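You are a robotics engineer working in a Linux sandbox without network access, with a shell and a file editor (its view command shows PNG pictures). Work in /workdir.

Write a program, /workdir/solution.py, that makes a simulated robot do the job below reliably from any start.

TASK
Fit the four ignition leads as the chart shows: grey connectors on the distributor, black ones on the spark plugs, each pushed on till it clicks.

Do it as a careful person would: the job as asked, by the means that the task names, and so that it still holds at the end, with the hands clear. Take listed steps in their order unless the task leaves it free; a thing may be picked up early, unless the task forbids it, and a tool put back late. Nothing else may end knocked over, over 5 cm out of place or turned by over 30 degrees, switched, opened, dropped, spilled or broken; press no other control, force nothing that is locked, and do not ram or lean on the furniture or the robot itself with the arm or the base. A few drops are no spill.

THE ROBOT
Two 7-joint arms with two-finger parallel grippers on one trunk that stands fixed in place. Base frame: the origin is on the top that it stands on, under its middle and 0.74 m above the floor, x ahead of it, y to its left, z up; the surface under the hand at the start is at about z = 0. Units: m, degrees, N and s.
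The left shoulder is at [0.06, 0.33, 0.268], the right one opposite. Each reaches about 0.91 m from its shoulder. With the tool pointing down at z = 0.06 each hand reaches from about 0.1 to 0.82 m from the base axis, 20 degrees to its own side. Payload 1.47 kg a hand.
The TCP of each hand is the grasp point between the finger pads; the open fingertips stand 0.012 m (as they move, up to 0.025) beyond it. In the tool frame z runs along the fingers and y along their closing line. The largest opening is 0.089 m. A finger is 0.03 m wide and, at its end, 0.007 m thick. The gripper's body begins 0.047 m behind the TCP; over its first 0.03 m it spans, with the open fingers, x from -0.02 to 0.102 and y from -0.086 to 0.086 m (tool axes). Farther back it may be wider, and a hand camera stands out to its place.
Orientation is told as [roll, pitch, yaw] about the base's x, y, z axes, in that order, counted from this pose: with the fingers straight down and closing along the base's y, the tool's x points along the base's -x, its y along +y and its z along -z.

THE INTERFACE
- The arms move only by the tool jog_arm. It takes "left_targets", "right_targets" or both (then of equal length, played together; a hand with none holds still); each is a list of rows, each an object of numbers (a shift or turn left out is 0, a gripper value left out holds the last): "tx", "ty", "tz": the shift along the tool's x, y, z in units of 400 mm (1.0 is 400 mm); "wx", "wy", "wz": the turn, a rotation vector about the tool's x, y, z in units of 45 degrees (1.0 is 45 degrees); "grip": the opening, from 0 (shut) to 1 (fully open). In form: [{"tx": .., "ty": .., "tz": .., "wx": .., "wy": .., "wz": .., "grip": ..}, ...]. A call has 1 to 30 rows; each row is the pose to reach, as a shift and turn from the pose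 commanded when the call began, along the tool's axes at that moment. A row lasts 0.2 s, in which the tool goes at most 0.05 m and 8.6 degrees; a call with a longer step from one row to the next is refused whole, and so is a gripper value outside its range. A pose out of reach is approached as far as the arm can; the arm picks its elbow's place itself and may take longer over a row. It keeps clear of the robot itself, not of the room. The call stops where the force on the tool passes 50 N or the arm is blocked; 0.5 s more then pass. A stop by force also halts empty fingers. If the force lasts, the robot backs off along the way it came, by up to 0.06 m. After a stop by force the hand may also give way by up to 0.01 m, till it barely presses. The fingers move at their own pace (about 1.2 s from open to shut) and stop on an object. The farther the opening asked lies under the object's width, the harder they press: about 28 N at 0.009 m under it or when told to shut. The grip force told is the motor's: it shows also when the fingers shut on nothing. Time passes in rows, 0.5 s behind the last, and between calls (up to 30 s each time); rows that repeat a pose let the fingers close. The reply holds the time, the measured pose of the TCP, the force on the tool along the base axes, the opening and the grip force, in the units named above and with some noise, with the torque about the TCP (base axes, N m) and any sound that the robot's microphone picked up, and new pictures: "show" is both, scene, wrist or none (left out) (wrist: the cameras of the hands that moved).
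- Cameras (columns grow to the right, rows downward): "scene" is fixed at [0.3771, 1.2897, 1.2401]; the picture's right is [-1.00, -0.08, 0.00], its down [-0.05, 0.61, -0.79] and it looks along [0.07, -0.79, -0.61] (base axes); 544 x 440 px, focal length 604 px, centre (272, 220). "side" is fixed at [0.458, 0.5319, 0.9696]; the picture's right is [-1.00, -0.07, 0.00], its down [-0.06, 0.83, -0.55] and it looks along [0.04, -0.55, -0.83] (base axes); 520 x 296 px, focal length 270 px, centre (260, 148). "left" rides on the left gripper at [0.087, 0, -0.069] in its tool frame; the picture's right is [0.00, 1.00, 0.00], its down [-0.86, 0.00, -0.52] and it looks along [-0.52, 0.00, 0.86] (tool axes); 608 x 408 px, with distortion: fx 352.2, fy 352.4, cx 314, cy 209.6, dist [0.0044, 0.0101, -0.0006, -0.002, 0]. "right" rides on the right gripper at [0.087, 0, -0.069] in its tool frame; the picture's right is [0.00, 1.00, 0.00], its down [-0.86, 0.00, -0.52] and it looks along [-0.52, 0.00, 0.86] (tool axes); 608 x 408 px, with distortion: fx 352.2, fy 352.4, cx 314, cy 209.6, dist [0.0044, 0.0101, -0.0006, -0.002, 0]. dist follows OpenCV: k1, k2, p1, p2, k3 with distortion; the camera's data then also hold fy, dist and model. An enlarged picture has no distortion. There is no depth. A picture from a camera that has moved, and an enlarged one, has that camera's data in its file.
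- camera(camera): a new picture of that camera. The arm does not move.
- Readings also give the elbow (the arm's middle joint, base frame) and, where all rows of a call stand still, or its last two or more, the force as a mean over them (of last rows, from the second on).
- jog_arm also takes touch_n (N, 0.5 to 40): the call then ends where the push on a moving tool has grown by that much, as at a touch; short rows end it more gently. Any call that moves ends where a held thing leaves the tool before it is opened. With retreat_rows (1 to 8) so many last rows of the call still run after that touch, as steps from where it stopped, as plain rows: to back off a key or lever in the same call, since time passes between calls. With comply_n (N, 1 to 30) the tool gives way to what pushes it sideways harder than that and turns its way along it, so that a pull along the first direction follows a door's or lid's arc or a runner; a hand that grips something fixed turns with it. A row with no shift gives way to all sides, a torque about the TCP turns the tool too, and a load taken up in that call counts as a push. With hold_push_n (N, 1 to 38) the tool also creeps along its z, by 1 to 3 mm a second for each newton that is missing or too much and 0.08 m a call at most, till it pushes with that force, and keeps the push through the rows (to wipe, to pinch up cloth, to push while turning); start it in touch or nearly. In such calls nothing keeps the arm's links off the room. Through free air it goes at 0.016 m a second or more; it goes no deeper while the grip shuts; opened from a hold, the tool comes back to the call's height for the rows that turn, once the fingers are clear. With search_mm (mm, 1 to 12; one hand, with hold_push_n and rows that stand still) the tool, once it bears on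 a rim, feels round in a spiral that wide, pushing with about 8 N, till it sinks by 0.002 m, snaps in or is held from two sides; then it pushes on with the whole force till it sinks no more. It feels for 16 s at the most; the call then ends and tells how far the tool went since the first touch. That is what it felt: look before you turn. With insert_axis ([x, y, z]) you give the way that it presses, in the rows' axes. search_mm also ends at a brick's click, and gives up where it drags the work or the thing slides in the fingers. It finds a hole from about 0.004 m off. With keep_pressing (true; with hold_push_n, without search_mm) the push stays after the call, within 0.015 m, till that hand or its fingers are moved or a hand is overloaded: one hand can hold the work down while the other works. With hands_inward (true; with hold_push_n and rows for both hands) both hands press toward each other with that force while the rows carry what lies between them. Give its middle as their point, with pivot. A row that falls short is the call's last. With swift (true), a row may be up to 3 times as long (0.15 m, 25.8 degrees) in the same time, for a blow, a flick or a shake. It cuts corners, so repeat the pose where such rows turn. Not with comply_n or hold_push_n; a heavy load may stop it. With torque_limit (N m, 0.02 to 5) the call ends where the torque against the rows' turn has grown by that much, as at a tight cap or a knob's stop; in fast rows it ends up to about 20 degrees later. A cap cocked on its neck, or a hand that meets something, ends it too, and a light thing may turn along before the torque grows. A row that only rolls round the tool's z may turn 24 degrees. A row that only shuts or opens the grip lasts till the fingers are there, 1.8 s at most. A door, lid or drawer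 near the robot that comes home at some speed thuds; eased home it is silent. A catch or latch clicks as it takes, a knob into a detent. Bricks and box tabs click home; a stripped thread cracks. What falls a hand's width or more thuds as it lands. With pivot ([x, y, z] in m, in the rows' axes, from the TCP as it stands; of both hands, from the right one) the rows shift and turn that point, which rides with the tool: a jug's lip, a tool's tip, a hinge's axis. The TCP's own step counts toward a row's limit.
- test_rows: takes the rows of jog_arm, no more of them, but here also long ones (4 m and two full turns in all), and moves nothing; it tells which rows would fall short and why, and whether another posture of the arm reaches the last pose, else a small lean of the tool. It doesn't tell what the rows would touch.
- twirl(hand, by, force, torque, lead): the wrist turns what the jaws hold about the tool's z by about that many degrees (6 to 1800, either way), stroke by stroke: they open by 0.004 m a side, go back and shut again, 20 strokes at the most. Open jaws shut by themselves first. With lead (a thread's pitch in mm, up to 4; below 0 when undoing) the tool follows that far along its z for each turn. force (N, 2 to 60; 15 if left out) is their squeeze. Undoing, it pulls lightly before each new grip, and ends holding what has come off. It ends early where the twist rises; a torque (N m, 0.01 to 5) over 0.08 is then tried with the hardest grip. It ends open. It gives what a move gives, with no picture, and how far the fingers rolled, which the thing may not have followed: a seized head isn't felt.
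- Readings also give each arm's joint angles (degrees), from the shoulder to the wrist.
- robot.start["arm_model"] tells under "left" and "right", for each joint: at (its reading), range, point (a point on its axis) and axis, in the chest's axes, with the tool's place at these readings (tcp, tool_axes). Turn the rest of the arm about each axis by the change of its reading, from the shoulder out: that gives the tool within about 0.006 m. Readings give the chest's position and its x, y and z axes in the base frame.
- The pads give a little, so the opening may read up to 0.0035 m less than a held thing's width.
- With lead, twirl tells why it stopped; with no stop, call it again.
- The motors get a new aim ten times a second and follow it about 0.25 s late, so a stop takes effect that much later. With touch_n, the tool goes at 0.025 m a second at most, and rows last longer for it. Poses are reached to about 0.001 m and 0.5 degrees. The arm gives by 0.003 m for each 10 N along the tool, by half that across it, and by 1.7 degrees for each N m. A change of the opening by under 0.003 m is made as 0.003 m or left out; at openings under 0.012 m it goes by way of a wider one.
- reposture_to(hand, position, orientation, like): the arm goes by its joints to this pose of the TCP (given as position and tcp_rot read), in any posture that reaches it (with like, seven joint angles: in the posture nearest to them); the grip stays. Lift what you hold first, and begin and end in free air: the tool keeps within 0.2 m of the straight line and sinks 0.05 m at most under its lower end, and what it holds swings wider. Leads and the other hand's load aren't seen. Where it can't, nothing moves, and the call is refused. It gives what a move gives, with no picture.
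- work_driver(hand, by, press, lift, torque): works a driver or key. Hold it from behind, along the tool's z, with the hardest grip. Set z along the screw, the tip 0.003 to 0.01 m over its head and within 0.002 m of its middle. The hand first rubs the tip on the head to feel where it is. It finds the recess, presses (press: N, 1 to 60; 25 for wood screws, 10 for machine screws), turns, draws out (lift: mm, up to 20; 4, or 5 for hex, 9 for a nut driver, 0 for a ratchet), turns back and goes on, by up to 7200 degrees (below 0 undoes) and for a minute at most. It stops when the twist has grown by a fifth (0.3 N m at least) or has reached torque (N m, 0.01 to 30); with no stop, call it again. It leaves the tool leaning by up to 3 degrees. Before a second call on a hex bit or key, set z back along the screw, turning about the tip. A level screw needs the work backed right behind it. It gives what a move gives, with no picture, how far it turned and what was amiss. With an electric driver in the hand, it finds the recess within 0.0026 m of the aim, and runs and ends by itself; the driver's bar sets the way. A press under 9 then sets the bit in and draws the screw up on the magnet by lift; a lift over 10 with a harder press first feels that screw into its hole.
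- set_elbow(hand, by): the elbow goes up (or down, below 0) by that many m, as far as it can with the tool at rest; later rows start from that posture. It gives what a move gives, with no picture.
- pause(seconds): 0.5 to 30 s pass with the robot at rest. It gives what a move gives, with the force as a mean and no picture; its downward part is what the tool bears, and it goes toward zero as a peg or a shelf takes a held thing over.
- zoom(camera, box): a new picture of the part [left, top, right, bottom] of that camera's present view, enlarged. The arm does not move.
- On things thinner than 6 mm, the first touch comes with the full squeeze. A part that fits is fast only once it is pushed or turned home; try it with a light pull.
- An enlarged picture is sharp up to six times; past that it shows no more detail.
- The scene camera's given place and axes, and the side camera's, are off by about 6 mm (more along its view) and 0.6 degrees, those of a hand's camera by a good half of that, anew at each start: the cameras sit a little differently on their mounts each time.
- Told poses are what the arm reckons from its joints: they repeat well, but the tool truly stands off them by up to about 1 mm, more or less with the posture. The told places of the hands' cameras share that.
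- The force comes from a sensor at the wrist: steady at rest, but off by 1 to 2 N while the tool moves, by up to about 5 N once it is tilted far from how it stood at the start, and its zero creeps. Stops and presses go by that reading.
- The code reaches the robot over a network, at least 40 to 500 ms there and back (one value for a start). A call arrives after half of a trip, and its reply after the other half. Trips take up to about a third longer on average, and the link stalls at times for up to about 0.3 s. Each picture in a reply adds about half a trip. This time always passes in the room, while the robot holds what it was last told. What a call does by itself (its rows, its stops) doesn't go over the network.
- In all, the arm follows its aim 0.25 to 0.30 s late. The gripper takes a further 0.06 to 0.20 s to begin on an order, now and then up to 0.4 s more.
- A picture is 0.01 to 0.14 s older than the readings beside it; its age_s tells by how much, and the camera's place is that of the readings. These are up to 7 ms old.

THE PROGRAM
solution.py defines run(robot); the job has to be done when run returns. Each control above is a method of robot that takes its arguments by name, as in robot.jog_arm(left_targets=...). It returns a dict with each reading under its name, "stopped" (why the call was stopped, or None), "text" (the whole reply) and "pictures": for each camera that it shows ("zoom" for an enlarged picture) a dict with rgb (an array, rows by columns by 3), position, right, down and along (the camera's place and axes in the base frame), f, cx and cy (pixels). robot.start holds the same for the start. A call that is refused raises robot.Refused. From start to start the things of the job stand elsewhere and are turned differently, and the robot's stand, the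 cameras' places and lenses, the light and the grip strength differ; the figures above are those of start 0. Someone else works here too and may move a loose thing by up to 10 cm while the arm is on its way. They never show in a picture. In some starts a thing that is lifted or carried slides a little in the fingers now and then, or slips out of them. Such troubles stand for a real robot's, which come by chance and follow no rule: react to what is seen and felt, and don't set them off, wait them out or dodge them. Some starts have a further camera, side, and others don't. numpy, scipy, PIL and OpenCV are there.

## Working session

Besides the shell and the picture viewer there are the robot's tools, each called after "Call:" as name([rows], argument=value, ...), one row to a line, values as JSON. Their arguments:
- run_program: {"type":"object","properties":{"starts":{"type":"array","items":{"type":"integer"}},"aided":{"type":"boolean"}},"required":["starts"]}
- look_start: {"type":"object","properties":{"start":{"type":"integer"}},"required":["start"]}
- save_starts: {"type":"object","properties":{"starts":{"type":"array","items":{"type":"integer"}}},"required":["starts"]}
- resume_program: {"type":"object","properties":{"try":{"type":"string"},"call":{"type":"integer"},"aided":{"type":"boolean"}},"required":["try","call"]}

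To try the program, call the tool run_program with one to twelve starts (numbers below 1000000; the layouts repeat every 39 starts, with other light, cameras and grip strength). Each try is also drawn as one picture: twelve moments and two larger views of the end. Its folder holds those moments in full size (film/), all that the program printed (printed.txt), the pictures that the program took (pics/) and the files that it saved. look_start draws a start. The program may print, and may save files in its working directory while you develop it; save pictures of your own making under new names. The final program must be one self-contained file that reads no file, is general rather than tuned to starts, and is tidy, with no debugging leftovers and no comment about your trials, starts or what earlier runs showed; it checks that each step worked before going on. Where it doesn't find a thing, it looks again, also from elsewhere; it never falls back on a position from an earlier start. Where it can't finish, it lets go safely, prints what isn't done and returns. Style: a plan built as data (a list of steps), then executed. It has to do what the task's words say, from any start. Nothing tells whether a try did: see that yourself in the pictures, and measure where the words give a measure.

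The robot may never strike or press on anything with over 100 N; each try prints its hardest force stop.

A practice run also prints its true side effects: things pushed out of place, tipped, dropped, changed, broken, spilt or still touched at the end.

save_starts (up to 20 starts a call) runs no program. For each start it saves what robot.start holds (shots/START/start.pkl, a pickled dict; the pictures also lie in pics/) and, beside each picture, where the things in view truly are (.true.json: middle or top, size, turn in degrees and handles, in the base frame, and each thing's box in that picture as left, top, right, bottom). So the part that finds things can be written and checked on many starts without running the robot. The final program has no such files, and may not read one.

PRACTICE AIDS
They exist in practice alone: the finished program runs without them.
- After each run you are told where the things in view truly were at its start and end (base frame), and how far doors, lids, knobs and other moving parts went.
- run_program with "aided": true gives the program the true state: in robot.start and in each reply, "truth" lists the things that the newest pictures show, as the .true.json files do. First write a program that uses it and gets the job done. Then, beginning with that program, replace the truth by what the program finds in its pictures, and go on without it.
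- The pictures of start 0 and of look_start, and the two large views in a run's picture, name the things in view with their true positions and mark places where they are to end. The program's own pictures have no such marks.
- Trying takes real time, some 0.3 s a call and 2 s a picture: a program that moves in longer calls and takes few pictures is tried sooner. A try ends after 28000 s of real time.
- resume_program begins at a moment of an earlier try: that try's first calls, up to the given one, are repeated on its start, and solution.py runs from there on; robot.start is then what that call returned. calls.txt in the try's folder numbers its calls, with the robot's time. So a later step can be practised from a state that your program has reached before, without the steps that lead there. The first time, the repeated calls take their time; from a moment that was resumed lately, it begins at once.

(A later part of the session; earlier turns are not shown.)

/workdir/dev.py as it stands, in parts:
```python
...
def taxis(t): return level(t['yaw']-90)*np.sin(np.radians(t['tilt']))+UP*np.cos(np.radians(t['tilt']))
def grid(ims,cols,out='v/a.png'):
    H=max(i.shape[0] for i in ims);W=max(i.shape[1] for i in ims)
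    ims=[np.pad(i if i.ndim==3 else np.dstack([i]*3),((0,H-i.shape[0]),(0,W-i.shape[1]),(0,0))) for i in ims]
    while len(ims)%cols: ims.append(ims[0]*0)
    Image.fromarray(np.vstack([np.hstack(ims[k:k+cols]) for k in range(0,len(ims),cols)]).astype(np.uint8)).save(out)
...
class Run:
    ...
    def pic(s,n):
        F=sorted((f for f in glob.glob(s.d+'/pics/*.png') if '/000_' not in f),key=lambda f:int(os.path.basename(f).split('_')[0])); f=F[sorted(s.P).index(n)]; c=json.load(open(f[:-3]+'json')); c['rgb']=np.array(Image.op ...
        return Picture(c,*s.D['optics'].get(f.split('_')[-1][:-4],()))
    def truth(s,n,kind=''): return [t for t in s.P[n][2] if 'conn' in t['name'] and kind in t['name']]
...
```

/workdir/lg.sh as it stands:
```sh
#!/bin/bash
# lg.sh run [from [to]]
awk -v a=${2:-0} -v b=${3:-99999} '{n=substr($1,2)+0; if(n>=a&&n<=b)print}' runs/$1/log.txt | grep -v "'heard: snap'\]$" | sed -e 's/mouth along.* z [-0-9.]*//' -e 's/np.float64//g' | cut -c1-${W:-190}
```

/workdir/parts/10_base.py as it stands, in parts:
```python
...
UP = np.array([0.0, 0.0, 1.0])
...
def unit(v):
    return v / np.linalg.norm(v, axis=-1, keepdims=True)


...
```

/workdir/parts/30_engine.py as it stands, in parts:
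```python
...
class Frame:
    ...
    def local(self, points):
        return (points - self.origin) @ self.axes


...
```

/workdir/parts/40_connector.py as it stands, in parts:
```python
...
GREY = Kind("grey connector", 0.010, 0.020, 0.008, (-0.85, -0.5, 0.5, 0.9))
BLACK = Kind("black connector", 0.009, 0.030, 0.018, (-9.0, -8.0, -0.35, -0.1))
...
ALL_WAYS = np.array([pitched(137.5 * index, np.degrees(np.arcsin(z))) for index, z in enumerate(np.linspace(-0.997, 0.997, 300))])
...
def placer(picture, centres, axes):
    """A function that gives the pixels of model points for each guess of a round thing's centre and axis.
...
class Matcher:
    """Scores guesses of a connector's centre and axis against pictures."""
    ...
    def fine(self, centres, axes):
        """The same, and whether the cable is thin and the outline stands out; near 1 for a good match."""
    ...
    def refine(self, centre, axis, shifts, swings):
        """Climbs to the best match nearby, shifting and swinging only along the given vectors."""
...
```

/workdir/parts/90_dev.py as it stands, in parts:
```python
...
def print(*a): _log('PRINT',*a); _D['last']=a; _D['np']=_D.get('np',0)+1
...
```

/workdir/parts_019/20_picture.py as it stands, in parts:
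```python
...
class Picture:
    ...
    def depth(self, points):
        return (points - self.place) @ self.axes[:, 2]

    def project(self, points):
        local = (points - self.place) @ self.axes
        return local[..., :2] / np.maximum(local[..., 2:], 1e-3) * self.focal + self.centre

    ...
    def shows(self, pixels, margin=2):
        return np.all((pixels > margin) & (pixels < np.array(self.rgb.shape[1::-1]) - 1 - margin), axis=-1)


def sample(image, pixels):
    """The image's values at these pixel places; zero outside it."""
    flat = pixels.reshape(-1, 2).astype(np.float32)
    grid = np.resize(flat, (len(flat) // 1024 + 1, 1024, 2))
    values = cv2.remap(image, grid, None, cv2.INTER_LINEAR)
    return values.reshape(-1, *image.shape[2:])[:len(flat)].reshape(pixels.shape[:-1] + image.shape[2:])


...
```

```bash
cd /workdir && ls runs | tail -20; W=260 ./lg.sh 023_start39 | head -70
```

```text
017_start48
017_start49
017_start50
018_start39
018_start43
018_start49
019_start39
019_start43
019_start53
019_start57
019_start65
019_start71
020_start57
021_start53
022_start71
023_start39
023_start65
023_start71
024_start71
025_start71
[19 32s] survey right [ 0.505 -0.061  0.   ] 45.11 (array([-0.001,  0.   , -0.   ,  0.006,  0.002, -0.001]), array([ 4.579, -0.213,  0.369], dtype=float32))
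[29 47s] survey left [ 0.504 -0.059  0.   ] 45.1 (array([-0.   ,  0.001, -0.001,  0.004,  0.003, -0.002]), array([ 4.646, -0.204,  0.363], dtype=float32))
[39 62s] scan [-0.13  0.32  0.  ] grey 0.98 at [-0.199  0.361  0.01 ] err 1.1mm 2.3deg | grey 0.93 at [-0.211  0.228  0.01 ] err 0.6mm 0.9deg | grey 0.62 at [-0.193  0.233  0.031] err 27.7mm 1.6deg | grey 0.78 at [-0.187  0.359  0.025] err 18.6mm 1.1deg | grey
[47 79s] scan [-0.2   0.36  0.01] grey 1.00 at [-0.197  0.361  0.014] err 3.5mm 7.3deg | grey 0.66 at [-0.19   0.384  0.01 ] err 23.7mm 13.3deg | grey 0.64 at [-0.241  0.287  0.01 ] err 66.2mm 2.9deg | grey 0.69 at [-0.18   0.36   0.042] err 36.2mm 6.9deg | bl
[48 79s] grasp 3 129 (0.6, 'right', 0, 0.034, True, 'grey connector 0.64 at [-0.241  0.287  0.01 ] err 66.2mm 2.9deg ')
[54 96s] confirm grey connector 0.65 at [-0.24   0.287  0.01 ] err 66.4mm 3.6deg 
[58 106s] let go right
[58 106s] close_on TROUBLE the right fingers stopped at 16 mm, which is not the grey connector's width
[58 106s] pick TROUBLE the right fingers stopped at 16 mm, which is not the grey connector's width
[58 106s] PRINT grey connector on tower 4: the right fingers stopped at 16 mm, which is not the grey connector's width
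[67 116s] scan [-0.13  0.32  0.  ] grey 0.96 at [-0.199  0.361  0.01 ] err 1.3mm 2.2deg | grey 0.91 at [-0.211  0.228  0.01 ] err 0.7mm 1.3deg | grey 0.75 at [-0.193  0.358  0.029] err 18.8mm 40.6deg | grey 0.66 at [-0.241  0.287  0.01 ] err 66.8mm 6.0deg | gr
[75 132s] scan [-0.2   0.36  0.01] grey 0.96 at [-0.198  0.361  0.01 ] err 1.1mm 2.2deg | grey 0.63 at [-0.19   0.384  0.01 ] err 24.3mm 11.5deg | grey 0.62 at [-0.241  0.288  0.01 ] err 67.8mm 6.5deg | grey 0.86 at [-0.194  0.359  0.026] err 15.5mm 38.6deg | 
[76 132s] grasp 3 151 (0.65, 'right', -10, 0.034, True, 'grey connector 0.74 at [-0.187  0.368  0.054] err 45.0mm 22.6deg ')
[82 148s] confirm grey connector 0.66 at [-0.181  0.359  0.05 ] err 42.5mm 22.8deg 
[86 159s] let go right
[86 159s] close_on TROUBLE the right fingers stopped at 0 mm, which is not the grey connector's width
[86 159s] pick TROUBLE the right fingers stopped at 0 mm, which is not the grey connector's width
[86 159s] PRINT grey connector on tower 4: the right fingers stopped at 0 mm, which is not the grey connector's width
[95 170s] scan [-0.13  0.32  0.  ] grey 0.96 at [-0.198  0.361  0.01 ] err 1.3mm 2.2deg | grey 0.94 at [-0.211  0.228  0.01 ] err 0.4mm 0.9deg | grey 0.64 at [-0.19   0.384  0.01 ] err 24.5mm 11.3deg | grey 0.68 at [-0.204  0.232  0.026] err 17.7mm 53.8deg | g
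[103 187s] scan [-0.2   0.36  0.01] grey 1.00 at [-0.197  0.361  0.014] err 3.6mm 5.8deg | grey 0.69 at [-0.19   0.384  0.01 ] err 23.6mm 13.8deg | grey 0.67 at [-0.241  0.287  0.01 ] err 67.0mm 4.0deg | grey 0.68 at [-0.173  0.369  0.056] err 52.0mm 22.2deg |
[104 187s] grasp 3 131 (2.57, 'right', 0, 0.034, True, 'grey connector 0.67 at [-0.241  0.287  0.01 ] err 67.0mm 4.0deg ')
[110 203s] confirm grey connector 0.54 at [-0.241  0.288  0.01 ] err 67.3mm 6.4deg 
[114 213s] let go right
[114 213s] close_on TROUBLE the right fingers stopped at 16 mm, which is not the grey connector's width
[114 213s] pick TROUBLE the right fingers stopped at 16 mm, which is not the grey connector's width
[114 213s] PRINT grey connector on tower 4: the right fingers stopped at 16 mm, which is not the grey connector's width
[114 213s] laid down
[123 223s] scan [-0.13  0.32  0.  ] grey 0.97 at [-0.198  0.361  0.01 ] err 1.4mm 2.0deg | grey 0.92 at [-0.211  0.228  0.01 ] err 0.4mm 0.7deg | grey 0.71 at [-0.199  0.231  0.024] err 19.3mm 1.1deg | grey 0.77 at [-0.187  0.359  0.025] err 17.6mm 0.6deg | gr
[131 239s] scan [-0.2   0.36  0.01] grey 1.00 at [-0.197  0.361  0.014] err 3.4mm 7.1deg | grey 0.66 at [-0.189  0.384  0.01 ] err 24.7mm 12.7deg | grey 0.65 at [-0.241  0.287  0.01 ] err 66.7mm 4.8deg | grey 0.73 at [-0.186  0.36   0.033] err 25.5mm 6.1deg | 
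[131 239s] grasp 3 132 3.7
[139 254s] scan [-0.21  0.23  0.01] grey 0.93 at [-0.211  0.228  0.01 ] err 0.6mm 1.4deg | grey 0.64 at [-0.241  0.288  0.01 ] err 67.2mm 6.7deg | grey 0.69 at [-0.202  0.227  0.028] err 20.5mm 28.2deg | black 0.96 at [-0.25   0.283  0.009] err 0.8mm 0.3deg
[139 254s] grasp 3 295 3.5
[140 254s] grasp 7 292 (3.75, 'right', 0, 0.021, True, 'cable 1.00 at [-0.198  0.302  0.008]')
[146 268s] confirm cable 0.80 at [-0.199  0.303  0.008]
[148 275s] closed right hold [ 0.124 -0.    19.166] pitch 0.1 w 0.0056
[152 291s] presented right [44.4, 1.6, 38.6, 86.0, -20.9, 93.7, 91.4]
[161 305s] see_hanging TROUBLE the hanging black connector was not seen
[161 305s] take TROUBLE the hanging black connector was not seen
[161 305s] PRINT grey connector on tower 4: the hanging black connector was not seen
[166 313s] presented right [44.4, 1.8, 38.6, 85.7, -21.0, 94.0, 91.9]
[175 326s] see_hanging TROUBLE the hanging black connector was not seen
[175 326s] take TROUBLE the hanging black connector was not seen
[175 326s] PRINT grey connector on tower 4: the hanging black connector was not seen
[180 334s] presented right [44.4, 1.8, 38.6, 85.7, -21.0, 94.0, 91.9]
[189 347s] see_hanging TROUBLE the hanging black connector was not seen
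[189 347s] take TROUBLE the hanging black connector was not seen
[189 347s] PRINT grey connector on tower 4: the hanging black connector was not seen
[194 356s] presented right [44.4, 1.8, 38.6, 85.7, -21.0, 94.0, 91.9]
[203 369s] see_hanging TROUBLE the hanging black connector was not seen
[203 369s] take TROUBLE the hanging black connector was not seen
[203 369s] PRINT grey connector on tower 4: the hanging black connector was not seen
[208 378s] presented right [55.9, 3.3, 9.1, 93.1, -0.5, 83.8, 20.0]
[211 396s] let go right
[211 396s] laid down
[220 406s] scan [-0.13  0.32  0.  ] grey 0.94 at [-0.191  0.369  0.017] err 2.2mm 85.3deg | grey 0.89 at [-0.01   0.308  0.014] err 1.8mm 26.6deg | grey 0.76 at [-0.17   0.307  0.028] err 66.1mm 61.3deg | grey 0.65 at [-0.185  0.397  0.01 ] err 29.9mm 74.5deg 
[228 421s] scan [-0.19  0.37  0.02] grey 0.96 at [-0.191  0.368  0.017] err 1.9mm 85.4deg | grey 0.72 at [-0.169  0.307  0.028] err 66.8mm 61.1deg | grey 0.64 at [-0.185  0.397  0.01 ] err 29.7mm 74.3deg | black 0.94 at [-0.176  0.31   0.022] err 0.7mm 21.7deg
[229 421s] grasp 3 249 (0.29, 'right', 0, 0.034, True, 'grey connector 0.72 at [-0.169  0.307  0.028] err 66.8mm 61.1deg ')
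[234 434s] confirm grey connector 0.69 at [-0.17   0.308  0.028] err 65.7mm 60.5deg 
[238 444s] let go right
[238 444s] close_on TROUBLE the right fingers stopped at 16 mm, which is not the grey connector's width
[238 444s] pick TROUBLE the right fingers stopped at 16 mm, which is not the grey connector's width
[238 444s] PRINT grey connector on tower 4: the right fingers stopped at 16 mm, which is not the grey connector's width
[247 455s] scan [-0.13  0.32  0.  ] grey 0.94 at [-0.19   0.369  0.016] err 2.0mm 84.0deg | grey 0.90 at [-0.011  0.308  0.016] err 3.0mm 26.7deg | grey 0.78 at [-0.169  0.308  0.028] err 65.2mm 60.3deg | grey 0.69 at [-0.185  0.397  0.01 ] err 29.7mm 74.5deg 
[255 470s] scan [-0.19  0.37  0.02] grey 0.96 at [-0.191  0.369  0.016] err 1.7mm 84.8deg | grey 0.76 at [-0.169  0.308  0.027] err 65.6mm 61.2deg | grey 0.66 at [-0.185  0.398  0.01 ] err 30.0mm 74.7deg | grey 0.69 at [-0.18   0.372  0.035] err 23.8mm 83.0deg
[256 470s] grasp 3 303 (2.27, 'right', 0, 0.034, True, 'grey connector 0.76 at [-0.169  0.308  0.027] err 65.6mm 61.2deg ')
[261 485s] confirm grey connector 0.74 at [-0.169  0.308  0.027] err 65.0mm 59.3deg 
[265 495s] let go right
[265 495s] close_on TROUBLE the right fingers stopped at 16 mm, which is not the grey connector's width
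[265 495s] pick TROUBLE the right fingers stopped at 16 mm, which is not the grey connector's width
[265 495s] PRINT grey connector on tower 4: the right fingers stopped at 16 mm, which is not the grey connector's width
```

```bash
cd /workdir && W=240 ./lg.sh 023_start71 | grep -v "inhand\|presented\|let go\|closed" | head -150
```

```text
[19 37s] survey right [ 0.365 -0.201  0.   ] -0.03 (array([ 0.002, -0.006, -0.009,  0.001,  0.   ,  0.001]), array([ 4.72 , -0.191,  0.331], dtype=float32))
[29 55s] survey left [ 0.364 -0.2    0.   ] -0.01 (array([ 0.001,  0.002, -0.003,  0.   , -0.001, -0.009]), array([ 4.694, -0.208,  0.347], dtype=float32))
[38 72s]     jog_arm None ['right hand out of reach, approached as far as the arm can: row 5 (row 5: the arm would meet the other arm; short by 0.017 m and 3.0 degrees)'] [62.2, 16.9, 22.9, 86.9, -30.5, 87.0, 86.8] [-98.5, -9.7, -3.3, 107.4
[39 72s] scan [-0.13  0.32  0.  ] grey 0.85 at [-0.173  0.242  0.01 ] err 3.2mm 1.3deg | grey 0.81 at [-0.251  0.377  0.01 ] err 3.7mm 1.4deg | grey 0.77 at [-0.153  0.295  0.01 ] err 55.8mm 2.8deg | grey 0.72 at [-0.236  0.431  0.01 ] err 
[47 91s] scan [-0.17  0.24  0.01] grey 0.85 at [-0.173  0.242  0.01 ] err 3.2mm 2.6deg | grey 0.68 at [-0.153  0.295  0.01 ] err 55.8mm 3.9deg | black 0.82 at [-0.163  0.296  0.009] err 3.2mm 0.3deg
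[48 91s] grasp 3 236 (0.56, 'right', 0, 0.034, True, 'grey connector 0.68 at [-0.153  0.295  0.01 ] err 55.8mm 3.9deg ')
[54 110s] confirm grey connector 0.62 at [-0.154  0.295  0.01 ] err 55.5mm 0.8deg 
[58 122s] close_on TROUBLE the right fingers stopped at 16 mm, which is not the grey connector's width
[58 122s] pick TROUBLE the right fingers stopped at 16 mm, which is not the grey connector's width
[58 122s] PRINT grey connector on tower 4: the right fingers stopped at 16 mm, which is not the grey connector's width
[67 135s] scan [-0.13  0.32  0.  ] grey 0.85 at [-0.173  0.242  0.01 ] err 3.3mm 1.5deg | grey 0.81 at [-0.251  0.377  0.01 ] err 3.4mm 2.2deg | grey 0.72 at [-0.153  0.295  0.01 ] err 55.3mm 3.3deg | grey 0.67 at [-0.236  0.431  0.01 ] err
[75 154s] scan [-0.17  0.24  0.01] grey 0.84 at [-0.173  0.242  0.01 ] err 3.0mm 3.1deg | grey 0.63 at [-0.153  0.294  0.01 ] err 54.8mm 3.9deg | black 0.84 at [-0.163  0.296  0.009] err 3.6mm 0.3deg
[75 154s] grasp 3 230 3.0
[82 170s]     jog_arm None ['right hand out of reach, approached as far as the arm can: row 3 (row 3: the arm would meet the other arm; short by 0.031 m and 6.0 degrees)'] [78.3, 7.1, 17.3, 98.4, -24.2, 83.3, 121.0] [-98.4, -9.6, -3.4, 107.
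[83 170s] scan [-0.25  0.38  0.01] grey 0.83 at [-0.251  0.377  0.01 ] err 3.9mm 1.9deg | grey 0.63 at [-0.236  0.431  0.01 ] err 55.1mm 3.1deg | grey 0.64 at [-0.243  0.373  0.025] err 19.5mm 2.1deg | black 0.88 at [-0.246  0.432  0.009] e
[84 170s] grasp 3 449 (0.41, 'right', 0, 0.034, True, 'grey connector 0.83 at [-0.251  0.377  0.01 ] err 3.9mm 1.9deg ')
[90 188s] confirm grey connector 0.67 at [-0.252  0.378  0.01 ] err 1.9mm 1.0deg 
[105 229s] hanging black connector 1.05 at [0.008 0.3   0.221] err 2.2mm 19.1deg  off [-1.653 -0.24   1.252] axis [ 0.419 -0.108  0.902]
[108 234s] confirm black connector 0.85 at [0.009 0.301 0.22 ] err 1.5mm 19.5deg 
[129 273s] PUSH right 4 True 3.3:7,1,-2 7.2:5,1,-2 7.9:8,0,-2 8.7:13,1,-3 9.2:15,-0,-4 9.9:17,-1,-3 12.4:16,-1,-2
[158 323s] PUSH left 4 True 13.7:4,0,-1 14.5:7,-1,-2 18.9:6,0,-0 .. 21.7:17,-3,-4 22.1:19,-0,-2 22.5:22,-0,-3 23.0:25,-1,-2 27.7:20,1,1
[171 348s]     jog_arm None ['right hand out of reach, approached as far as the arm can: row 5 (row 5: the arm would meet the other arm; short by 0.017 m and 3.0 degrees)'] [60.7, 17.0, 24.6, 87.1, -30.9, 87.0, 87.0] [-97.8, -9.2, -3.8, 106
[172 348s] scan [-0.13  0.32  0.  ] grey 0.85 at [-0.173  0.242  0.01 ] err 3.2mm 1.4deg | grey 0.75 at [-0.152  0.295  0.01 ] err 55.5mm 2.4deg | grey 0.67 at [-0.145  0.297  0.027] err 63.6mm 6.7deg | black 0.74 at [-0.162  0.297  0.009] 
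[180 366s] scan [-0.17  0.24  0.01] grey 0.84 at [-0.173  0.242  0.01 ] err 3.1mm 2.4deg | grey 0.66 at [-0.153  0.295  0.01 ] err 55.4mm 3.8deg | black 0.81 at [-0.163  0.296  0.009] err 3.1mm 0.2deg
[181 366s] grasp 3 240 (0.98, 'right', -10, 0.034, True, 'grey connector 0.66 at [-0.153  0.295  0.01 ] err 55.4mm 3.8deg ')
[187 384s] confirm grey connector 0.56 at [-0.153  0.295  0.01 ] err 55.2mm 1.4deg 
[191 396s] close_on TROUBLE the right fingers stopped at 16 mm, which is not the grey connector's width
[191 396s] pick TROUBLE the right fingers stopped at 16 mm, which is not the grey connector's width
[191 396s] PRINT grey connector on tower 3: the right fingers stopped at 16 mm, which is not the grey connector's width
[200 409s] scan [-0.13  0.32  0.  ] grey 0.85 at [-0.173  0.242  0.01 ] err 3.2mm 1.5deg | grey 0.70 at [-0.154  0.294  0.01 ] err 54.2mm 3.2deg | grey 0.65 at [-0.166  0.246  0.026] err 18.5mm 41.2deg | black 0.81 at [-0.163  0.295  0.009]
[208 427s] scan [-0.17  0.24  0.01] grey 0.83 at [-0.173  0.242  0.01 ] err 3.0mm 2.8deg | grey 0.64 at [-0.154  0.294  0.01 ] err 53.9mm 3.3deg | black 0.83 at [-0.163  0.295  0.009] err 3.8mm 0.2deg
[209 427s] grasp 3 230 (2.99, 'right', -10, 0.034, True, 'grey connector 0.64 at [-0.154  0.294  0.01 ] err 53.9mm 3.3deg ')
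[215 445s] confirm grey connector 0.56 at [-0.154  0.295  0.01 ] err 54.9mm 2.8deg 
[217 453s] pick TROUBLE the fingers met something on their way down
[217 453s] PRINT grey connector on tower 3: the fingers met something on their way down
[225 465s]     jog_arm None ['right hand out of reach, approached as far as the arm can: row 5 (row 5: the arm would meet the other arm; short by 0.015 m and 3.0 degrees)'] [64.1, 8.5, 20.5, 98.9, -29.6, 74.7, 70.7] [-97.7, -9.3, -3.9, 106.
[226 465s] scan [-0.13  0.32  0.  ] grey 0.86 at [-0.173  0.242  0.01 ] err 3.3mm 0.7deg | grey 0.76 at [-0.153  0.294  0.01 ] err 55.0mm 1.7deg | black 0.78 at [-0.162  0.297  0.009] err 3.3mm 1.1deg
[234 483s] scan [-0.17  0.24  0.01] grey 0.85 at [-0.172  0.242  0.01 ] err 3.3mm 1.9deg | grey 0.67 at [-0.153  0.295  0.01 ] err 54.9mm 2.7deg | black 0.86 at [-0.163  0.296  0.009] err 3.3mm 0.3deg
[234 483s] grasp 3 233 3.7
[235 483s] grasp 7 228 (4.12, 'right', -10, 0.021, True, 'cable 1.00 at [-0.111  0.28   0.008]')
[241 502s] confirm cable 0.80 at [-0.111  0.281  0.008]
[256 543s] see_hanging TROUBLE the hanging black connector was not seen
[256 543s] take TROUBLE the hanging black connector was not seen
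[256 543s] PRINT grey connector on tower 3: the hanging black connector was not seen
[264 574s] laid down
[272 586s]     jog_arm None ['right hand out of reach, approached as far as the arm can: row 5 (row 5: the arm would meet the other arm; short by 0.017 m and 3.0 degrees)'] [62.2, 16.9, 22.8, 87.0, -30.5, 86.8, 86.8] [-97.4, -9.6, -4.3, 107
[273 586s] scan [-0.13  0.32  0.  ] grey 0.86 at [-0.063  0.277  0.01 ] err 2.7mm 1.1deg | grey 0.75 at [-0.11   0.278  0.01 ] err 45.3mm 47.0deg | black 0.78 at [-0.115  0.268  0.009] err 4.0mm 8.0deg
[281 603s] scan [-0.06  0.28  0.01] grey 0.84 at [-0.064  0.278  0.01 ] err 1.5mm 1.1deg | grey 0.74 at [-0.111  0.278  0.01 ] err 45.5mm 48.5deg | black 0.72 at [-0.115  0.268  0.009] err 3.5mm 8.3deg
[282 603s] grasp 3 67 (0.45, 'right', 0, 0.034, True, 'grey connector 0.84 at [-0.064  0.278  0.01 ] err 1.5mm 1.1deg ')
[288 623s] confirm grey connector 0.68 at [-0.063  0.277  0.01 ] err 3.0mm 2.1deg 
[303 663s] hanging black connector 0.67 at [-0.029  0.162  0.183] err 52.7mm 24.8deg  off [ -38.792 -138.263  -37.494] axis [0.908 0.339 0.247]
[304 671s]     jog_arm None ['right hand out of reach, approached as far as the arm can: row 23 (row 23: the arm is stretched; short by 0.004 m and 0.0 degrees)'] [61.5, 39.1, 2.3, 21.2, -1.8, 119.6, 72.3] [51.1, -26.9, -58.1, 135.5, 36.5, 
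[304 671s] take TROUBLE the right hand did not get there: out of reach
[304 671s] PRINT grey connector on tower 3: the right hand did not get there: out of reach
[318 697s] hanging black connector 0.66 at [-0.028  0.164  0.185] err 56.0mm 25.8deg  off [ -38.499 -135.781  -35.201] axis [0.9  0.35 0.26]
[319 704s]     jog_arm None ['right hand out of reach, approached as far as the arm can: row 24 (row 24: the arm is stretched; short by 0.006 m and 0.0 degrees)'] [61.5, 39.2, 2.5, 21.3, -1.9, 119.5, 72.4] [51.0, -27.0, -58.1, 135.7, 36.5, 
[319 704s] take TROUBLE the right hand did not get there: out of reach
[319 704s] PRINT grey connector on tower 3: the right hand did not get there: out of reach
[333 730s] hanging black connector 0.64 at [-0.033  0.166  0.187] err 58.3mm 9.8deg  off [ -43.028 -133.717  -33.277] axis [0.986 0.136 0.101]
[334 738s]     jog_arm None ['right hand out of reach, approached as far as the arm can: row 23 (row 23: the arm is stretched; short by 0.004 m and 0.0 degrees)'] [61.0, 38.6, 2.7, 22.6, -2.0, 118.7, 72.0] [51.4, -26.8, -58.6, 135.5, 36.7, 
[334 738s] take TROUBLE the right hand did not get there: out of reach
[334 738s] PRINT grey connector on tower 3: the right hand did not get there: out of reach
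[348 763s] hanging black connector 0.68 at [-0.005  0.179  0.236] err 23.9mm 72.8deg  off [ -15.564 -120.864   16.249] axis [0.321 0.659 0.68 ]
[356 783s] hanging black connector 1.05 at [0.005 0.322 0.216] err 2.4mm 52.4deg  off [-4.524 22.486 -4.314] axis [ 0.47  -0.037  0.882]
[359 788s] confirm black connector 0.79 at [0.005 0.323 0.215] err 1.7mm 52.6deg 
[384 831s] PUSH right 3 True 4.6:5,1,-1 5.0:9,0,-3 9.1:6,1,-0 .. 11.2:21,1,-5 11.3:24,1,-4 11.9:26,0,-4 12.7:27,-2,-1 13.9:29,-0,-3
[414 882s] PUSH left 3 True 13.6:5,0,-0 14.2:8,-1,-1 15.1:10,-4,-3 .. 21.9:19,-1,-2 22.1:21,-2,-2 22.3:22,-2,-1 22.5:24,-0,-1 27.4:21,1,0
[427 906s]     jog_arm None ['right hand out of reach, approached as far as the arm can: row 5 (row 5: the arm would meet the other arm; short by 0.017 m and 3.0 degrees)'] [60.7, 16.9, 24.6, 87.2, -30.9, 86.9, 87.0] [-97.7, -9.4, -3.9, 107
[428 906s] scan [-0.13  0.32  0.  ] 
[436 919s] scan [-0.1  -0.35  0.  ] grey 0.84 at [ 0.002 -0.394  0.01 ] err 1.1mm 0.1deg | grey 0.80 at [-0.117 -0.283  0.01 ] err 0.9mm 0.9deg | grey 0.63 at [-0.006 -0.337  0.01 ] err 56.8mm 2.5deg | black 0.98 at [-0.13  -0.227  0.009] e
[444 937s] scan [ 0.   -0.39  0.01] grey 0.82 at [ 0.002 -0.394  0.01 ] err 0.8mm 0.7deg | grey 0.63 at [-0.007 -0.338  0.01 ] err 56.5mm 3.3deg | black 0.96 at [-0.016 -0.341  0.009] err 0.9mm 0.0deg
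[445 937s] grasp 3 103 (0.42, 'right', 0, 0.034, True, 'grey connector 0.82 at [ 0.002 -0.394  0.01 ] err 0.8mm 0.7deg ')
[451 955s] confirm grey connector 0.60 at [ 0.    -0.394  0.01 ] err 1.1mm 1.8deg 
[470 1012s] hanging black connector 1.06 at [0.008 0.3   0.221] err 2.3mm 19.2deg  off [-1.712 -0.432  0.806] axis [ 0.405 -0.096  0.909]
[473 1017s] confirm black connector 0.87 at [0.009 0.3   0.22 ] err 1.9mm 18.2deg 
[495 1057s] PUSH right 2 True 3.9:6,1,1 7.4:5,1,0 7.9:9,0,-1 9.0:14,0,-4 9.3:16,1,-3 9.5:19,-0,-4 9.8:22,1,-4 13.6:20,-0,-1
[527 1112s] PUSH left 2 True 13.2:4,-0,-0 13.6:7,-1,-1 14.2:10,-2,-2 .. 21.8:19,-1,-1 22.3:21,-3,-2 22.4:23,-2,-2 22.6:24,-2,-1 27.5:22,-0,-0
[541 1138s] scan [-0.1  -0.35  0.  ] grey 0.80 at [-0.117 -0.283  0.01 ] err 0.9mm 0.4deg | black 0.97 at [-0.13  -0.228  0.009] err 1.0mm 0.4deg | black 0.70 at [-0.125 -0.237  0.027] err 21.3mm 34.1deg
[549 1155s] scan [-0.12 -0.28  0.01] grey 0.81 at [-0.117 -0.283  0.01 ] err 0.5mm 0.4deg | black 0.99 at [-0.131 -0.227  0.009] err 0.6mm 0.3deg
[550 1155s] grasp 3 78 (0.43, 'right', 0, 0.034, True, 'grey connector 0.81 at [-0.117 -0.283  0.01 ] err 0.5mm 0.4deg ')
[556 1174s] confirm grey connector 0.59 at [-0.119 -0.283  0.01 ] err 1.4mm 0.9deg 
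[575 1228s] hanging black connector 1.06 at [0.009 0.3   0.22 ] err 2.3mm 19.2deg  off [-0.842 -0.134  0.261] axis [ 0.407 -0.097  0.908]
[578 1233s] confirm black connector 0.85 at [0.01 0.3  0.22] err 2.0mm 18.2deg 
[599 1271s] PUSH right 1 True 3.8:6,1,-1 7.9:4,1,-1 8.9:8,0,-2 10.3:12,1,-4 10.7:14,-0,-3 11.5:17,0,-4 14.1:16,1,-2
[624 1315s] PUSH left 1 None 8.7:6,-3,-0 8.8:9,-4,-1 8.5:12,-5,-1 8.5:13,-2,0 8.6:16,-5,-1 8.7:18,-4,-2 8.9:19,-2,-1 9.4:21,-3,-0
[644 1345s] PUSH left 1 None 10.0:4,-2,1 9.7:9,-5,-0 9.7:10,-3,1 .. 10.0:19,-4,-0 10.2:21,-2,1 10.2:22,-3,-0 10.2:25,-2,-1 10.2:28,-4,-1
[661 1370s] PUSH left 1 None 7.6:3,-0,2 9.9:5,-2,2 10.2:8,-4,1 .. 10.6:14,-5,0 10.7:14,-4,0 10.7:16,-4,1 10.7:18,-4,-1 10.7:21,-3,0
[678 1395s] PUSH left 1 None 3.0:5,-1,-2 8.3:3,-1,-1 8.3:6,-1,-1 .. 8.3:14,-1,-2 8.2:16,-2,-2 8.2:19,-2,-2 8.2:19,-1,-2 8.2:21,-1,-2
[695 1420s] PUSH left 1 None 8.0:4,-3,-0 8.3:6,-3,-1 8.3:9,-3,-0 .. 8.3:13,-2,-1 8.4:16,-3,-1 8.3:17,-3,-2 8.3:18,-2,-1 8.3:21,-4,-1
[712 1446s] PUSH left 1 None 9.9:4,0,-1 10.2:7,-1,-2 10.6:9,-1,-1 10.9:13,-3,-2 11.0:14,-2,-1 11.2:16,-4,-2 11.0:18,-3,-1 10.9:21,-3,-1
[729 1471s] PUSH left 1 None 1.8:3,-1,-0 1.5:7,-2,0 1.4:9,-2,-0 .. 1.9:18,-3,0 1.4:22,-4,-1 1.4:23,-4,-1 1.5:25,-3,-1 1.7:26,-3,-0
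[746 1496s] PUSH left 1 None 1.2:3,-1,-0 1.3:6,-2,-1 1.4:9,-1,-1 .. 1.3:18,-1,-0 1.3:19,-1,-0 1.4:21,-2,-1 1.5:23,-2,-1 1.5:24,-0,0
[748 1501s] plug_in TROUBLE the black connector did not go on
[748 1501s] PRINT black connector on plug 1: the black connector did not go on
[767 1529s] PUSH left 1 None 9.6:5,-2,-0 9.8:8,-4,-1 10.0:11,-5,-2 10.3:13,-2,-1 10.5:16,-5,-2 10.4:17,-3,-1 10.6:19,-2,-1 10.9:20,-3,-1
[788 1561s] PUSH left 1 None 10.8:5,-3,-1 10.9:6,-3,-1 10.9:9,-2,-1 .. 11.1:20,-3,-1 11.0:23,-4,-1 11.0:24,-4,-1 11.1:26,-2,-1 11.6:27,-4,-2
[805 1586s] PUSH left 1 None 10.8:4,-1,2 11.3:7,-3,1 11.3:9,-3,0 11.3:12,-4,-0 11.4:16,-5,-1 12.2:16,-3,-0 12.6:18,-5,-0 13.1:20,-4,-0
[821 1610s] PUSH left 1 None 8.4:3,-0,-2 8.5:7,-3,-4 8.3:10,-2,-3 8.4:12,-1,-2 8.4:15,-2,-3 8.5:16,-2,-3 8.4:17,-1,-2 8.5:20,-2,-2
[838 1635s] PUSH left 1 None 8.5:4,-1,-0 8.5:7,-2,-1 8.5:9,-3,-1 .. 8.6:16,-3,-2 8.7:17,-1,-0 8.6:19,-3,-2 8.6:21,-2,-1 8.7:3,-1,-1
[855 1660s] PUSH left 1 None 8.1:5,-1,0 10.5:5,2,-0 11.3:7,1,-0 .. 13.4:15,-4,-1 13.5:17,-2,-1 13.4:19,-4,-1 13.4:20,-2,-1 13.7:5,-5,-1
[877 1693s] PUSH left 1 None 2.6:3,-0,2 3.0:6,-1,1 4.5:9,-2,1 .. 13.0:24,-4,0 13.0:26,-4,0 13.0:28,-5,0 13.3:29,-4,0 14.1:3,-3,1
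[895 1719s] PUSH left 1 None 1.4:5,-1,-1 1.5:8,-1,-0 1.5:10,-2,-1 .. 1.7:20,-1,-0 1.7:22,-1,-1 1.7:23,-1,-0 2.1:25,-1,0 3.2:26,1,1
[897 1725s] plug_in TROUBLE the black connector did not go on
[897 1725s] PRINT black connector on plug 1: the black connector did not go on
[918 1755s] PUSH left 1 None 13.8:4,-2,-2 14.1:7,-2,-2 14.6:10,-3,-2 .. 15.1:16,-5,-2 15.1:16,-4,-2 15.3:18,-3,-2 15.4:19,-1,-0 15.6:22,-4,-1
[941 1790s] PUSH left 1 None 14.5:5,-3,-2 14.9:7,-2,-2 15.2:10,-3,-2 .. 16.5:21,-4,-2 16.6:23,-2,-1 16.7:24,-2,-0 16.7:26,-2,-0 16.6:29,-5,-1
[960 1818s] PUSH left 1 None 14.0:7,-4,1 14.6:9,-3,1 14.7:11,-2,1 .. 15.4:15,-4,0 15.7:16,-2,1 15.9:18,-4,-1 16.0:19,-2,1 16.2:23,-7,-2
[977 1843s] PUSH left 1 None 9.6:6,-0,-3 9.6:8,-0,-2 9.6:11,-1,-2 9.5:13,-2,-2 9.5:16,-3,-3 9.5:17,-3,-2 9.5:18,-1,-2 9.6:21,-3,-3
[1000 1878s] PUSH left 1 None 9.5:4,-3,-1 9.6:6,-4,-2 9.8:8,-4,-2 .. 17.3:19,-3,0 17.4:23,-4,-0 17.3:25,-4,-1 17.4:27,-4,-0 17.3:28,-3,0
[1023 1912s] PUSH left 1 False 10.4:4,2,-0 12.2:5,2,-2 15.0:5,2,-2 .. 16.7:20,-1,-0 16.9:22,-1,-0 19.1:23,-4,-1 19.1:25,-5,-1 19.1:28,-4,-0
[1042 1945s] sight black connector {1: (0.58, 7.0)}
[1057 1970s] PUSH right 1 True 20.7:5,2,0 22.8:8,2,0 23.4:13,-1,0 24.1:18,1,-2 24.5:22,0,-4 25.1:24,-2,-3 27.3:25,0,-3 29.6:22,-1,0
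[1077 2004s] sight grey connector {1: (0.58, -1.0), 3: (0.89, 0.0), 4: (0.69, 1.0), 2: (0.67, -1.0)}
[1094 2030s] sight black connector {1: (1.06, 0.5), 2: (0.56, 0.0), 3: (0.89, 2.0), 4: (0.91, 0.0)}
[1097 2035s] PRINT All four leads are fitted.
```

```bash
cd /workdir && cat > t21.py <<'EOF'
from dev import *
ims=[]
for run,ns in (('023_start71',(39,47)),('023_start39',(39,47)),('023_start65',(39,))):
    R=Run(run)
    for n in ns:
        K=[k for k in sorted(R.P) if k<=n][-3:]
        p=R.pic(K[1]); ims.append(p.rgb)
        for t in R.truth(K[1]):
            px=p.project(np.array(t['centre'])); 
            if p.shows(px,10):
                a=taxis(t); pts=p.project(np.array(t['centre'])+np.linspace(-.012,.012,9)[:,None]*a+UP*.008)
                print(run,n,t['name'],R.E['right'].local(np.array(t['centre'])),sample(np.dstack(p.tones),pts).mean(0))
grid(ims,3)
EOF
python t21.py
```

```text
023_start71 39 short grey connector [-0.175  0.244  0.01 ] [ 0.465  0.205 -0.371]
023_start71 39 long black connector [-0.164  0.299  0.009] [-0.175  0.233 -0.434]
023_start71 39 short grey connector [-0.254  0.379  0.01 ] [ 0.478  0.207 -0.374]
023_start71 39 long black connector [-0.248  0.436  0.009] [-0.13   0.195 -0.36 ]
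023_start71 47 short grey connector [-0.175  0.244  0.01 ] [ 0.361  0.207 -0.375]
023_start71 47 long black connector [-0.164  0.299  0.009] [-0.222  0.223 -0.405]
023_start71 47 short grey connector [-0.254  0.379  0.01 ] [ 0.368  0.207 -0.376]
023_start71 47 long black connector [-0.248  0.436  0.009] [-0.147  0.175 -0.311]
023_start39 39 short grey connector [-0.21   0.228  0.01 ] [ 0.335  0.198 -0.368]
023_start39 39 long black connector [-0.25   0.283  0.009] [-0.41   0.231 -0.449]
023_start39 39 short grey connector [-0.198  0.361  0.011] [ 0.355  0.2   -0.364]
023_start39 39 long black connector [-0.2    0.387  0.009] [-0.27   0.221 -0.422]
023_start39 47 short grey connector [-0.21   0.228  0.01 ] [ 0.295  0.202 -0.368]
023_start39 47 long black connector [-0.25   0.283  0.009] [-0.47   0.233 -0.454]
023_start39 47 short grey connector [-0.198  0.361  0.011] [ 0.295  0.202 -0.371]
023_start39 47 long black connector [-0.2    0.387  0.009] [-0.361  0.229 -0.44 ]
023_start65 39 short grey connector [-0.228  0.294  0.015] [ 0.263  0.192 -0.353]
023_start65 39 long black connector [-0.242  0.315  0.01 ] [-0.449  0.211 -0.398]
023_start65 39 short grey connector [-0.131  0.376  0.016] [ 0.174  0.193 -0.349]
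023_start65 39 long black connector [-0.132  0.4    0.009] [-0.347  0.165 -0.307]
```

View /workdir/v/a.png

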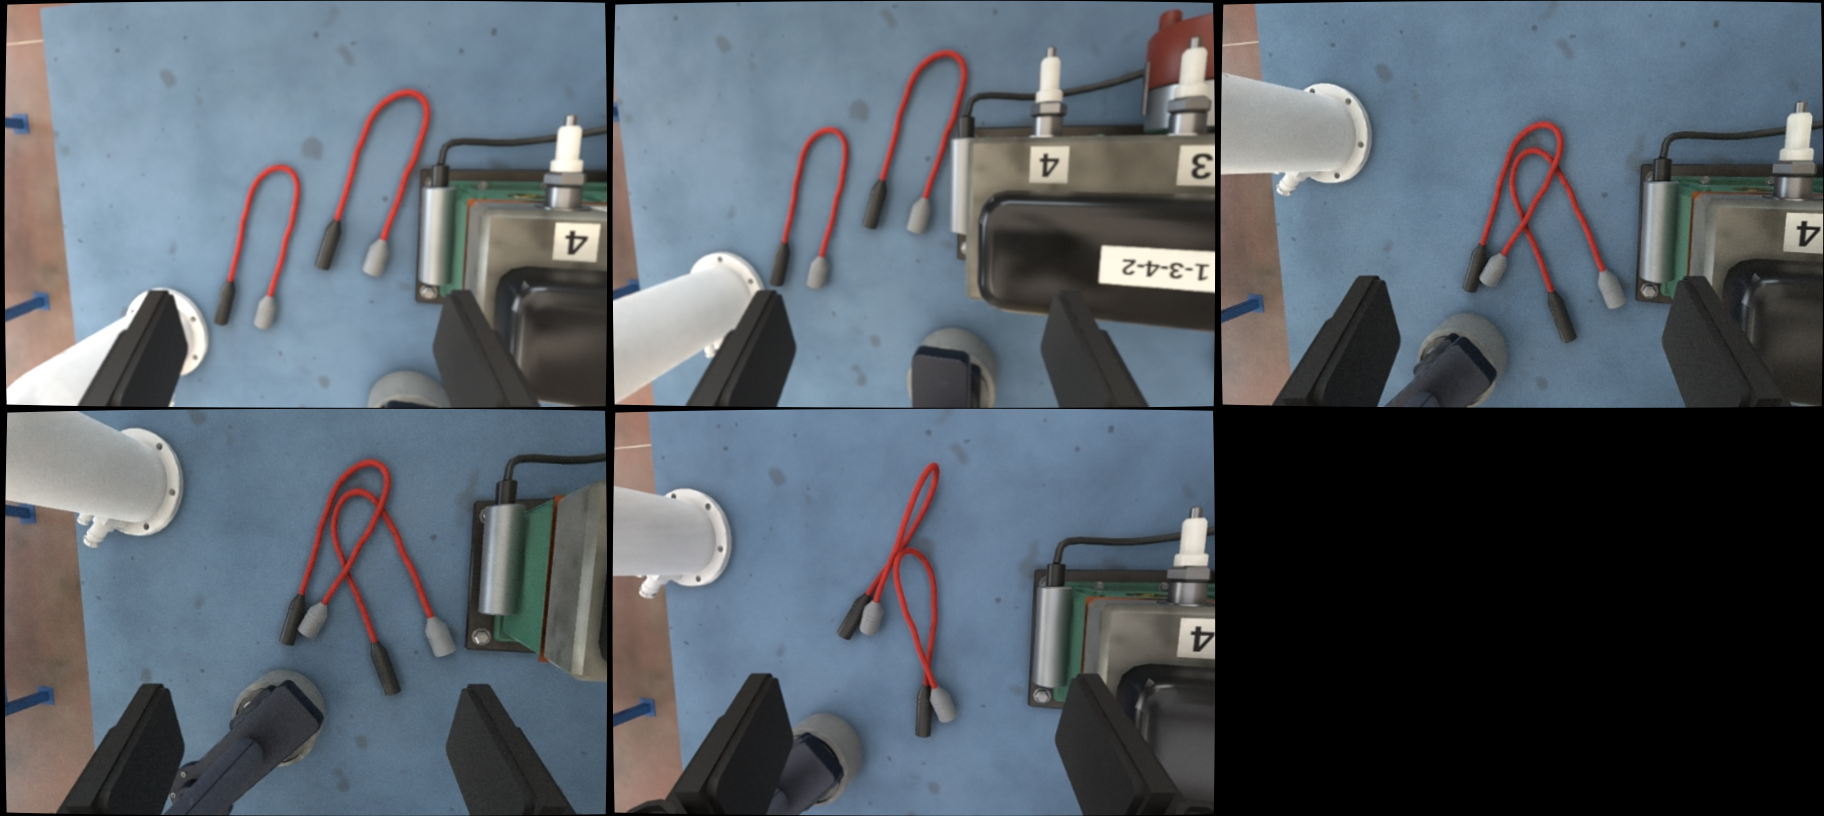

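```bash
cd /workdir && cat > t22.py <<'EOF'
from dev import *
rows=[]
for run in ('023_start71','023_start39','023_start65','019_start43','019_start53','019_start57','018_start49'):
    R=Run(run); E=R.E['right']
    for n in sorted(R.P):
        kw=R.P[n][1]
        if kw.get('camera') not in('left','right'): continue
        p=R.pic(n)
        for t in R.truth(n):
            c=np.array(t['centre']); kind=GREY if 'grey' in t['name'] else BLACK
            if not p.shows(p.project(c),30) or p.depth(c)<.14: continue
            a=taxis(t); M=Matcher(kind,[p]); best=None
            A=np.vstack([ALL_WAYS]); s=M.fine(np.tile(c,(len(A),1)),A); a=A[np.argmax(s)]
            ac=np.linalg.svd([c-p.place])[2][1:]
            m=M.refine(c,a,.001*ac,.05*np.eye(3))
            if m.score<.6 or abs(m.axis@unit(c-p.place))>.85: continue
            pl=placer(p,m.centre[None],m.axis[None])
            body=np.array([(s,side*kind.radius,np.sqrt(1-side**2)*kind.radius,0) for s in np.linspace(kind.half-.033,kind.half-.014,5) for side in(-.7,-.35,0,.35,.7)])
            b=sample(p.tones[0],pl(body))[0]; cab=sample(p.light[...,0],pl(M.cable))[0]-p.bench[0]
            z=E.local(c)[2]; where='bench' if z<.035 else 'hang' if E.local(c)[1]>.14 or z>.17 else 'eng'
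            rows.append((run,kind.name[:4],where,b.mean(),np.median(b),cab.mean(),m.score))
pickle.dump(rows,open('br.pkl','wb'))
for run in sorted({r[0] for r in rows}):
  for w in('bench','hang','eng'):
    s=f'{run} {w:6}'
    for k in('grey','blac'):
        X=np.array([r[3:] for r in rows if r[0]==run and r[1]==k and r[2]==w])
        if len(X): s+=f' | {k} n{len(X):3} mean {np.percentile(X[:,0],[2,50,98]).round(2)} rel {np.percentile(X[:,0]-X[:,2],[2,50,98]).round(2)}'
    print(s)
EOF
time python t22.py
```

```text
018_start49 bench  | grey n 37 mean [-0.06  0.14  0.31] rel [-0.29 -0.18 -0.06] | blac n 42 mean [-0.92 -0.69 -0.47] rel [-1.11 -0.91 -0.42]
018_start49 hang   | grey n  8 mean [-0.22 -0.03  0.17] rel [-0.43 -0.37 -0.2 ] | blac n 20 mean [-0.96 -0.82 -0.66] rel [-1.35 -1.24 -1.15]
018_start49 eng    | grey n 39 mean [-0.18  0.05  0.22] rel [-0.49 -0.29  0.23] | blac n 45 mean [-0.84 -0.59 -0.46] rel [-1.2  -1.03 -0.79]
019_start43 bench  | grey n 63 mean [-0.04  0.18  0.33] rel [-0.44 -0.26 -0.12] | blac n 63 mean [-1.01 -0.68 -0.42] rel [-1.23 -1.03 -0.83]
019_start43 hang   | grey n  3 mean [-0.29 -0.08  0.16] rel [-0.5  -0.47 -0.41] | blac n 28 mean [-0.92 -0.59 -0.3 ] rel [-1.48 -1.25 -0.96]
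019_start43 eng    | grey n 56 mean [-0.21  0.03  0.19] rel [-0.56 -0.4  -0.19] | blac n 53 mean [-0.93 -0.56 -0.36] rel [-1.27 -1.15 -1.  ]
019_start53 bench  | grey n 40 mean [0.   0.14 0.34] rel [-0.37 -0.17 -0.04] | blac n 38 mean [-0.83 -0.7  -0.45] rel [-1.12 -0.94 -0.82]
019_start53 hang   | grey n  8 mean [-0.14  0.1   0.4 ] rel [-0.46 -0.37 -0.27] | blac n 16 mean [-0.99 -0.72 -0.51] rel [-1.32 -1.21 -1.06]
019_start53 eng    | grey n 73 mean [-0.25  0.09  0.22] rel [-0.47 -0.29 -0.08] | blac n 71 mean [-0.82 -0.57 -0.43] rel [-1.17 -1.03 -0.88]
019_start57 bench  | grey n 44 mean [0.   0.23 0.37] rel [-0.34 -0.17 -0.05] | blac n 47 mean [-0.88 -0.62 -0.32] rel [-1.12 -0.98 -0.76]
019_start57 hang   | grey n 14 mean [-0.    0.22  0.36] rel [-0.49 -0.34 -0.27] | blac n 19 mean [-0.87 -0.68 -0.44] rel [-1.34 -1.16 -0.95]
019_start57 eng    | grey n 55 mean [-0.17  0.13  0.3 ] rel [-0.48 -0.33 -0.22] | blac n 63 mean [-0.66 -0.49 -0.31] rel [-1.16 -1.02 -0.85]
023_start39 bench  | grey n141 mean [0.04 0.24 0.37] rel [-0.25 -0.17 -0.04] | blac n137 mean [-0.79 -0.56 -0.4 ] rel [-1.07 -0.94 -0.77]
023_start39 hang   | grey n 12 mean [0.01 0.1  0.25] rel [-0.32 -0.29 -0.26]
023_start39 eng   
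023_start65 bench  | grey n 67 mean [0.04 0.21 0.37] rel [-0.28 -0.18 -0.01] | blac n 68 mean [-0.86 -0.58 -0.45] rel [-1.09 -0.88 -0.61]
023_start65 hang   | grey n  8 mean [-0.15 -0.01  0.16] rel [-0.42 -0.39 -0.25] | blac n 20 mean [-1.04 -0.85 -0.59] rel [-1.39 -1.26 -1.05]
023_start65 eng    | grey n 75 mean [-0.29  0.08  0.26] rel [-0.46 -0.31 -0.11] | blac n 80 mean [-0.89 -0.59 -0.46] rel [-1.23 -1.05 -0.81]
023_start71 bench  | grey n105 mean [-0.17  0.25  0.39] rel [-0.26 -0.16 -0.08] | blac n103 mean [-1.1  -0.55 -0.34] rel [-1.2  -0.93 -0.73]
023_start71 hang   | grey n  3 mean [0.12 0.17 0.24] rel [-0.24 -0.22 -0.22] | blac n 20 mean [-0.99 -0.71 -0.59] rel [-1.33 -1.1  -0.48]
023_start71 eng    | grey n 76 mean [-0.28  0.06  0.27] rel [-0.45 -0.25 -0.06] | blac n107 mean [-0.79 -0.55 -0.42] rel [-1.22 -1.04 -0.89]
real	1m15.727s
user	1m13.921s
sys	0m1.330s
```

```bash
cd /workdir && cat > t23.py <<'EOF'
from dev import *
R=Run('023_start71'); ims=[]
for n in (256,303,348):
    K=[k for k in sorted(R.P) if k<=n][-3:]
    for k in K: ims.append(R.pic(k).rgb)
    print(n,[(t['name'][:10],R.E['right'].local(np.array(t['centre']))) for t in R.truth(K[-1])])
grid(ims,3)
EOF
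python t23.py
```

```text
256 [('short grey', array([ 0.001, -0.394,  0.01 ])), ('long black', array([-0.017, -0.34 ,  0.009])), ('short grey', array([-0.118, -0.283,  0.01 ])), ('long black', array([-0.131, -0.227,  0.009])), ('short grey', array([-0.028,  0.257,  0.224])), ('long black', array([-0.124,  0.276,  0.382])), ('short grey', array([0.006, 0.001, 0.048])), ('long black', array([-0.037,  0.121,  0.15 ]))]
303 [('short grey', array([ 0.001, -0.394,  0.01 ])), ('long black', array([-0.017, -0.34 ,  0.009])), ('short grey', array([-0.118, -0.283,  0.01 ])), ('long black', array([-0.131, -0.227,  0.009])), ('short grey', array([-0.073,  0.265,  0.404])), ('long black', array([-0.007,  0.204,  0.232])), ('short grey', array([0.006, 0.001, 0.048])), ('long black', array([-0.037,  0.121,  0.15 ]))]
348 [('short grey', array([ 0.001, -0.394,  0.01 ])), ('long black', array([-0.017, -0.34 ,  0.009])), ('short grey', array([-0.118, -0.283,  0.01 ])), ('long black', array([-0.131, -0.227,  0.009])), ('short grey', array([-0.073,  0.264,  0.404])), ('long black', array([-0.008,  0.202,  0.231])), ('short grey', array([0.006, 0.001, 0.048])), ('long black', array([-0.037,  0.121,  0.15 ]))]
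```

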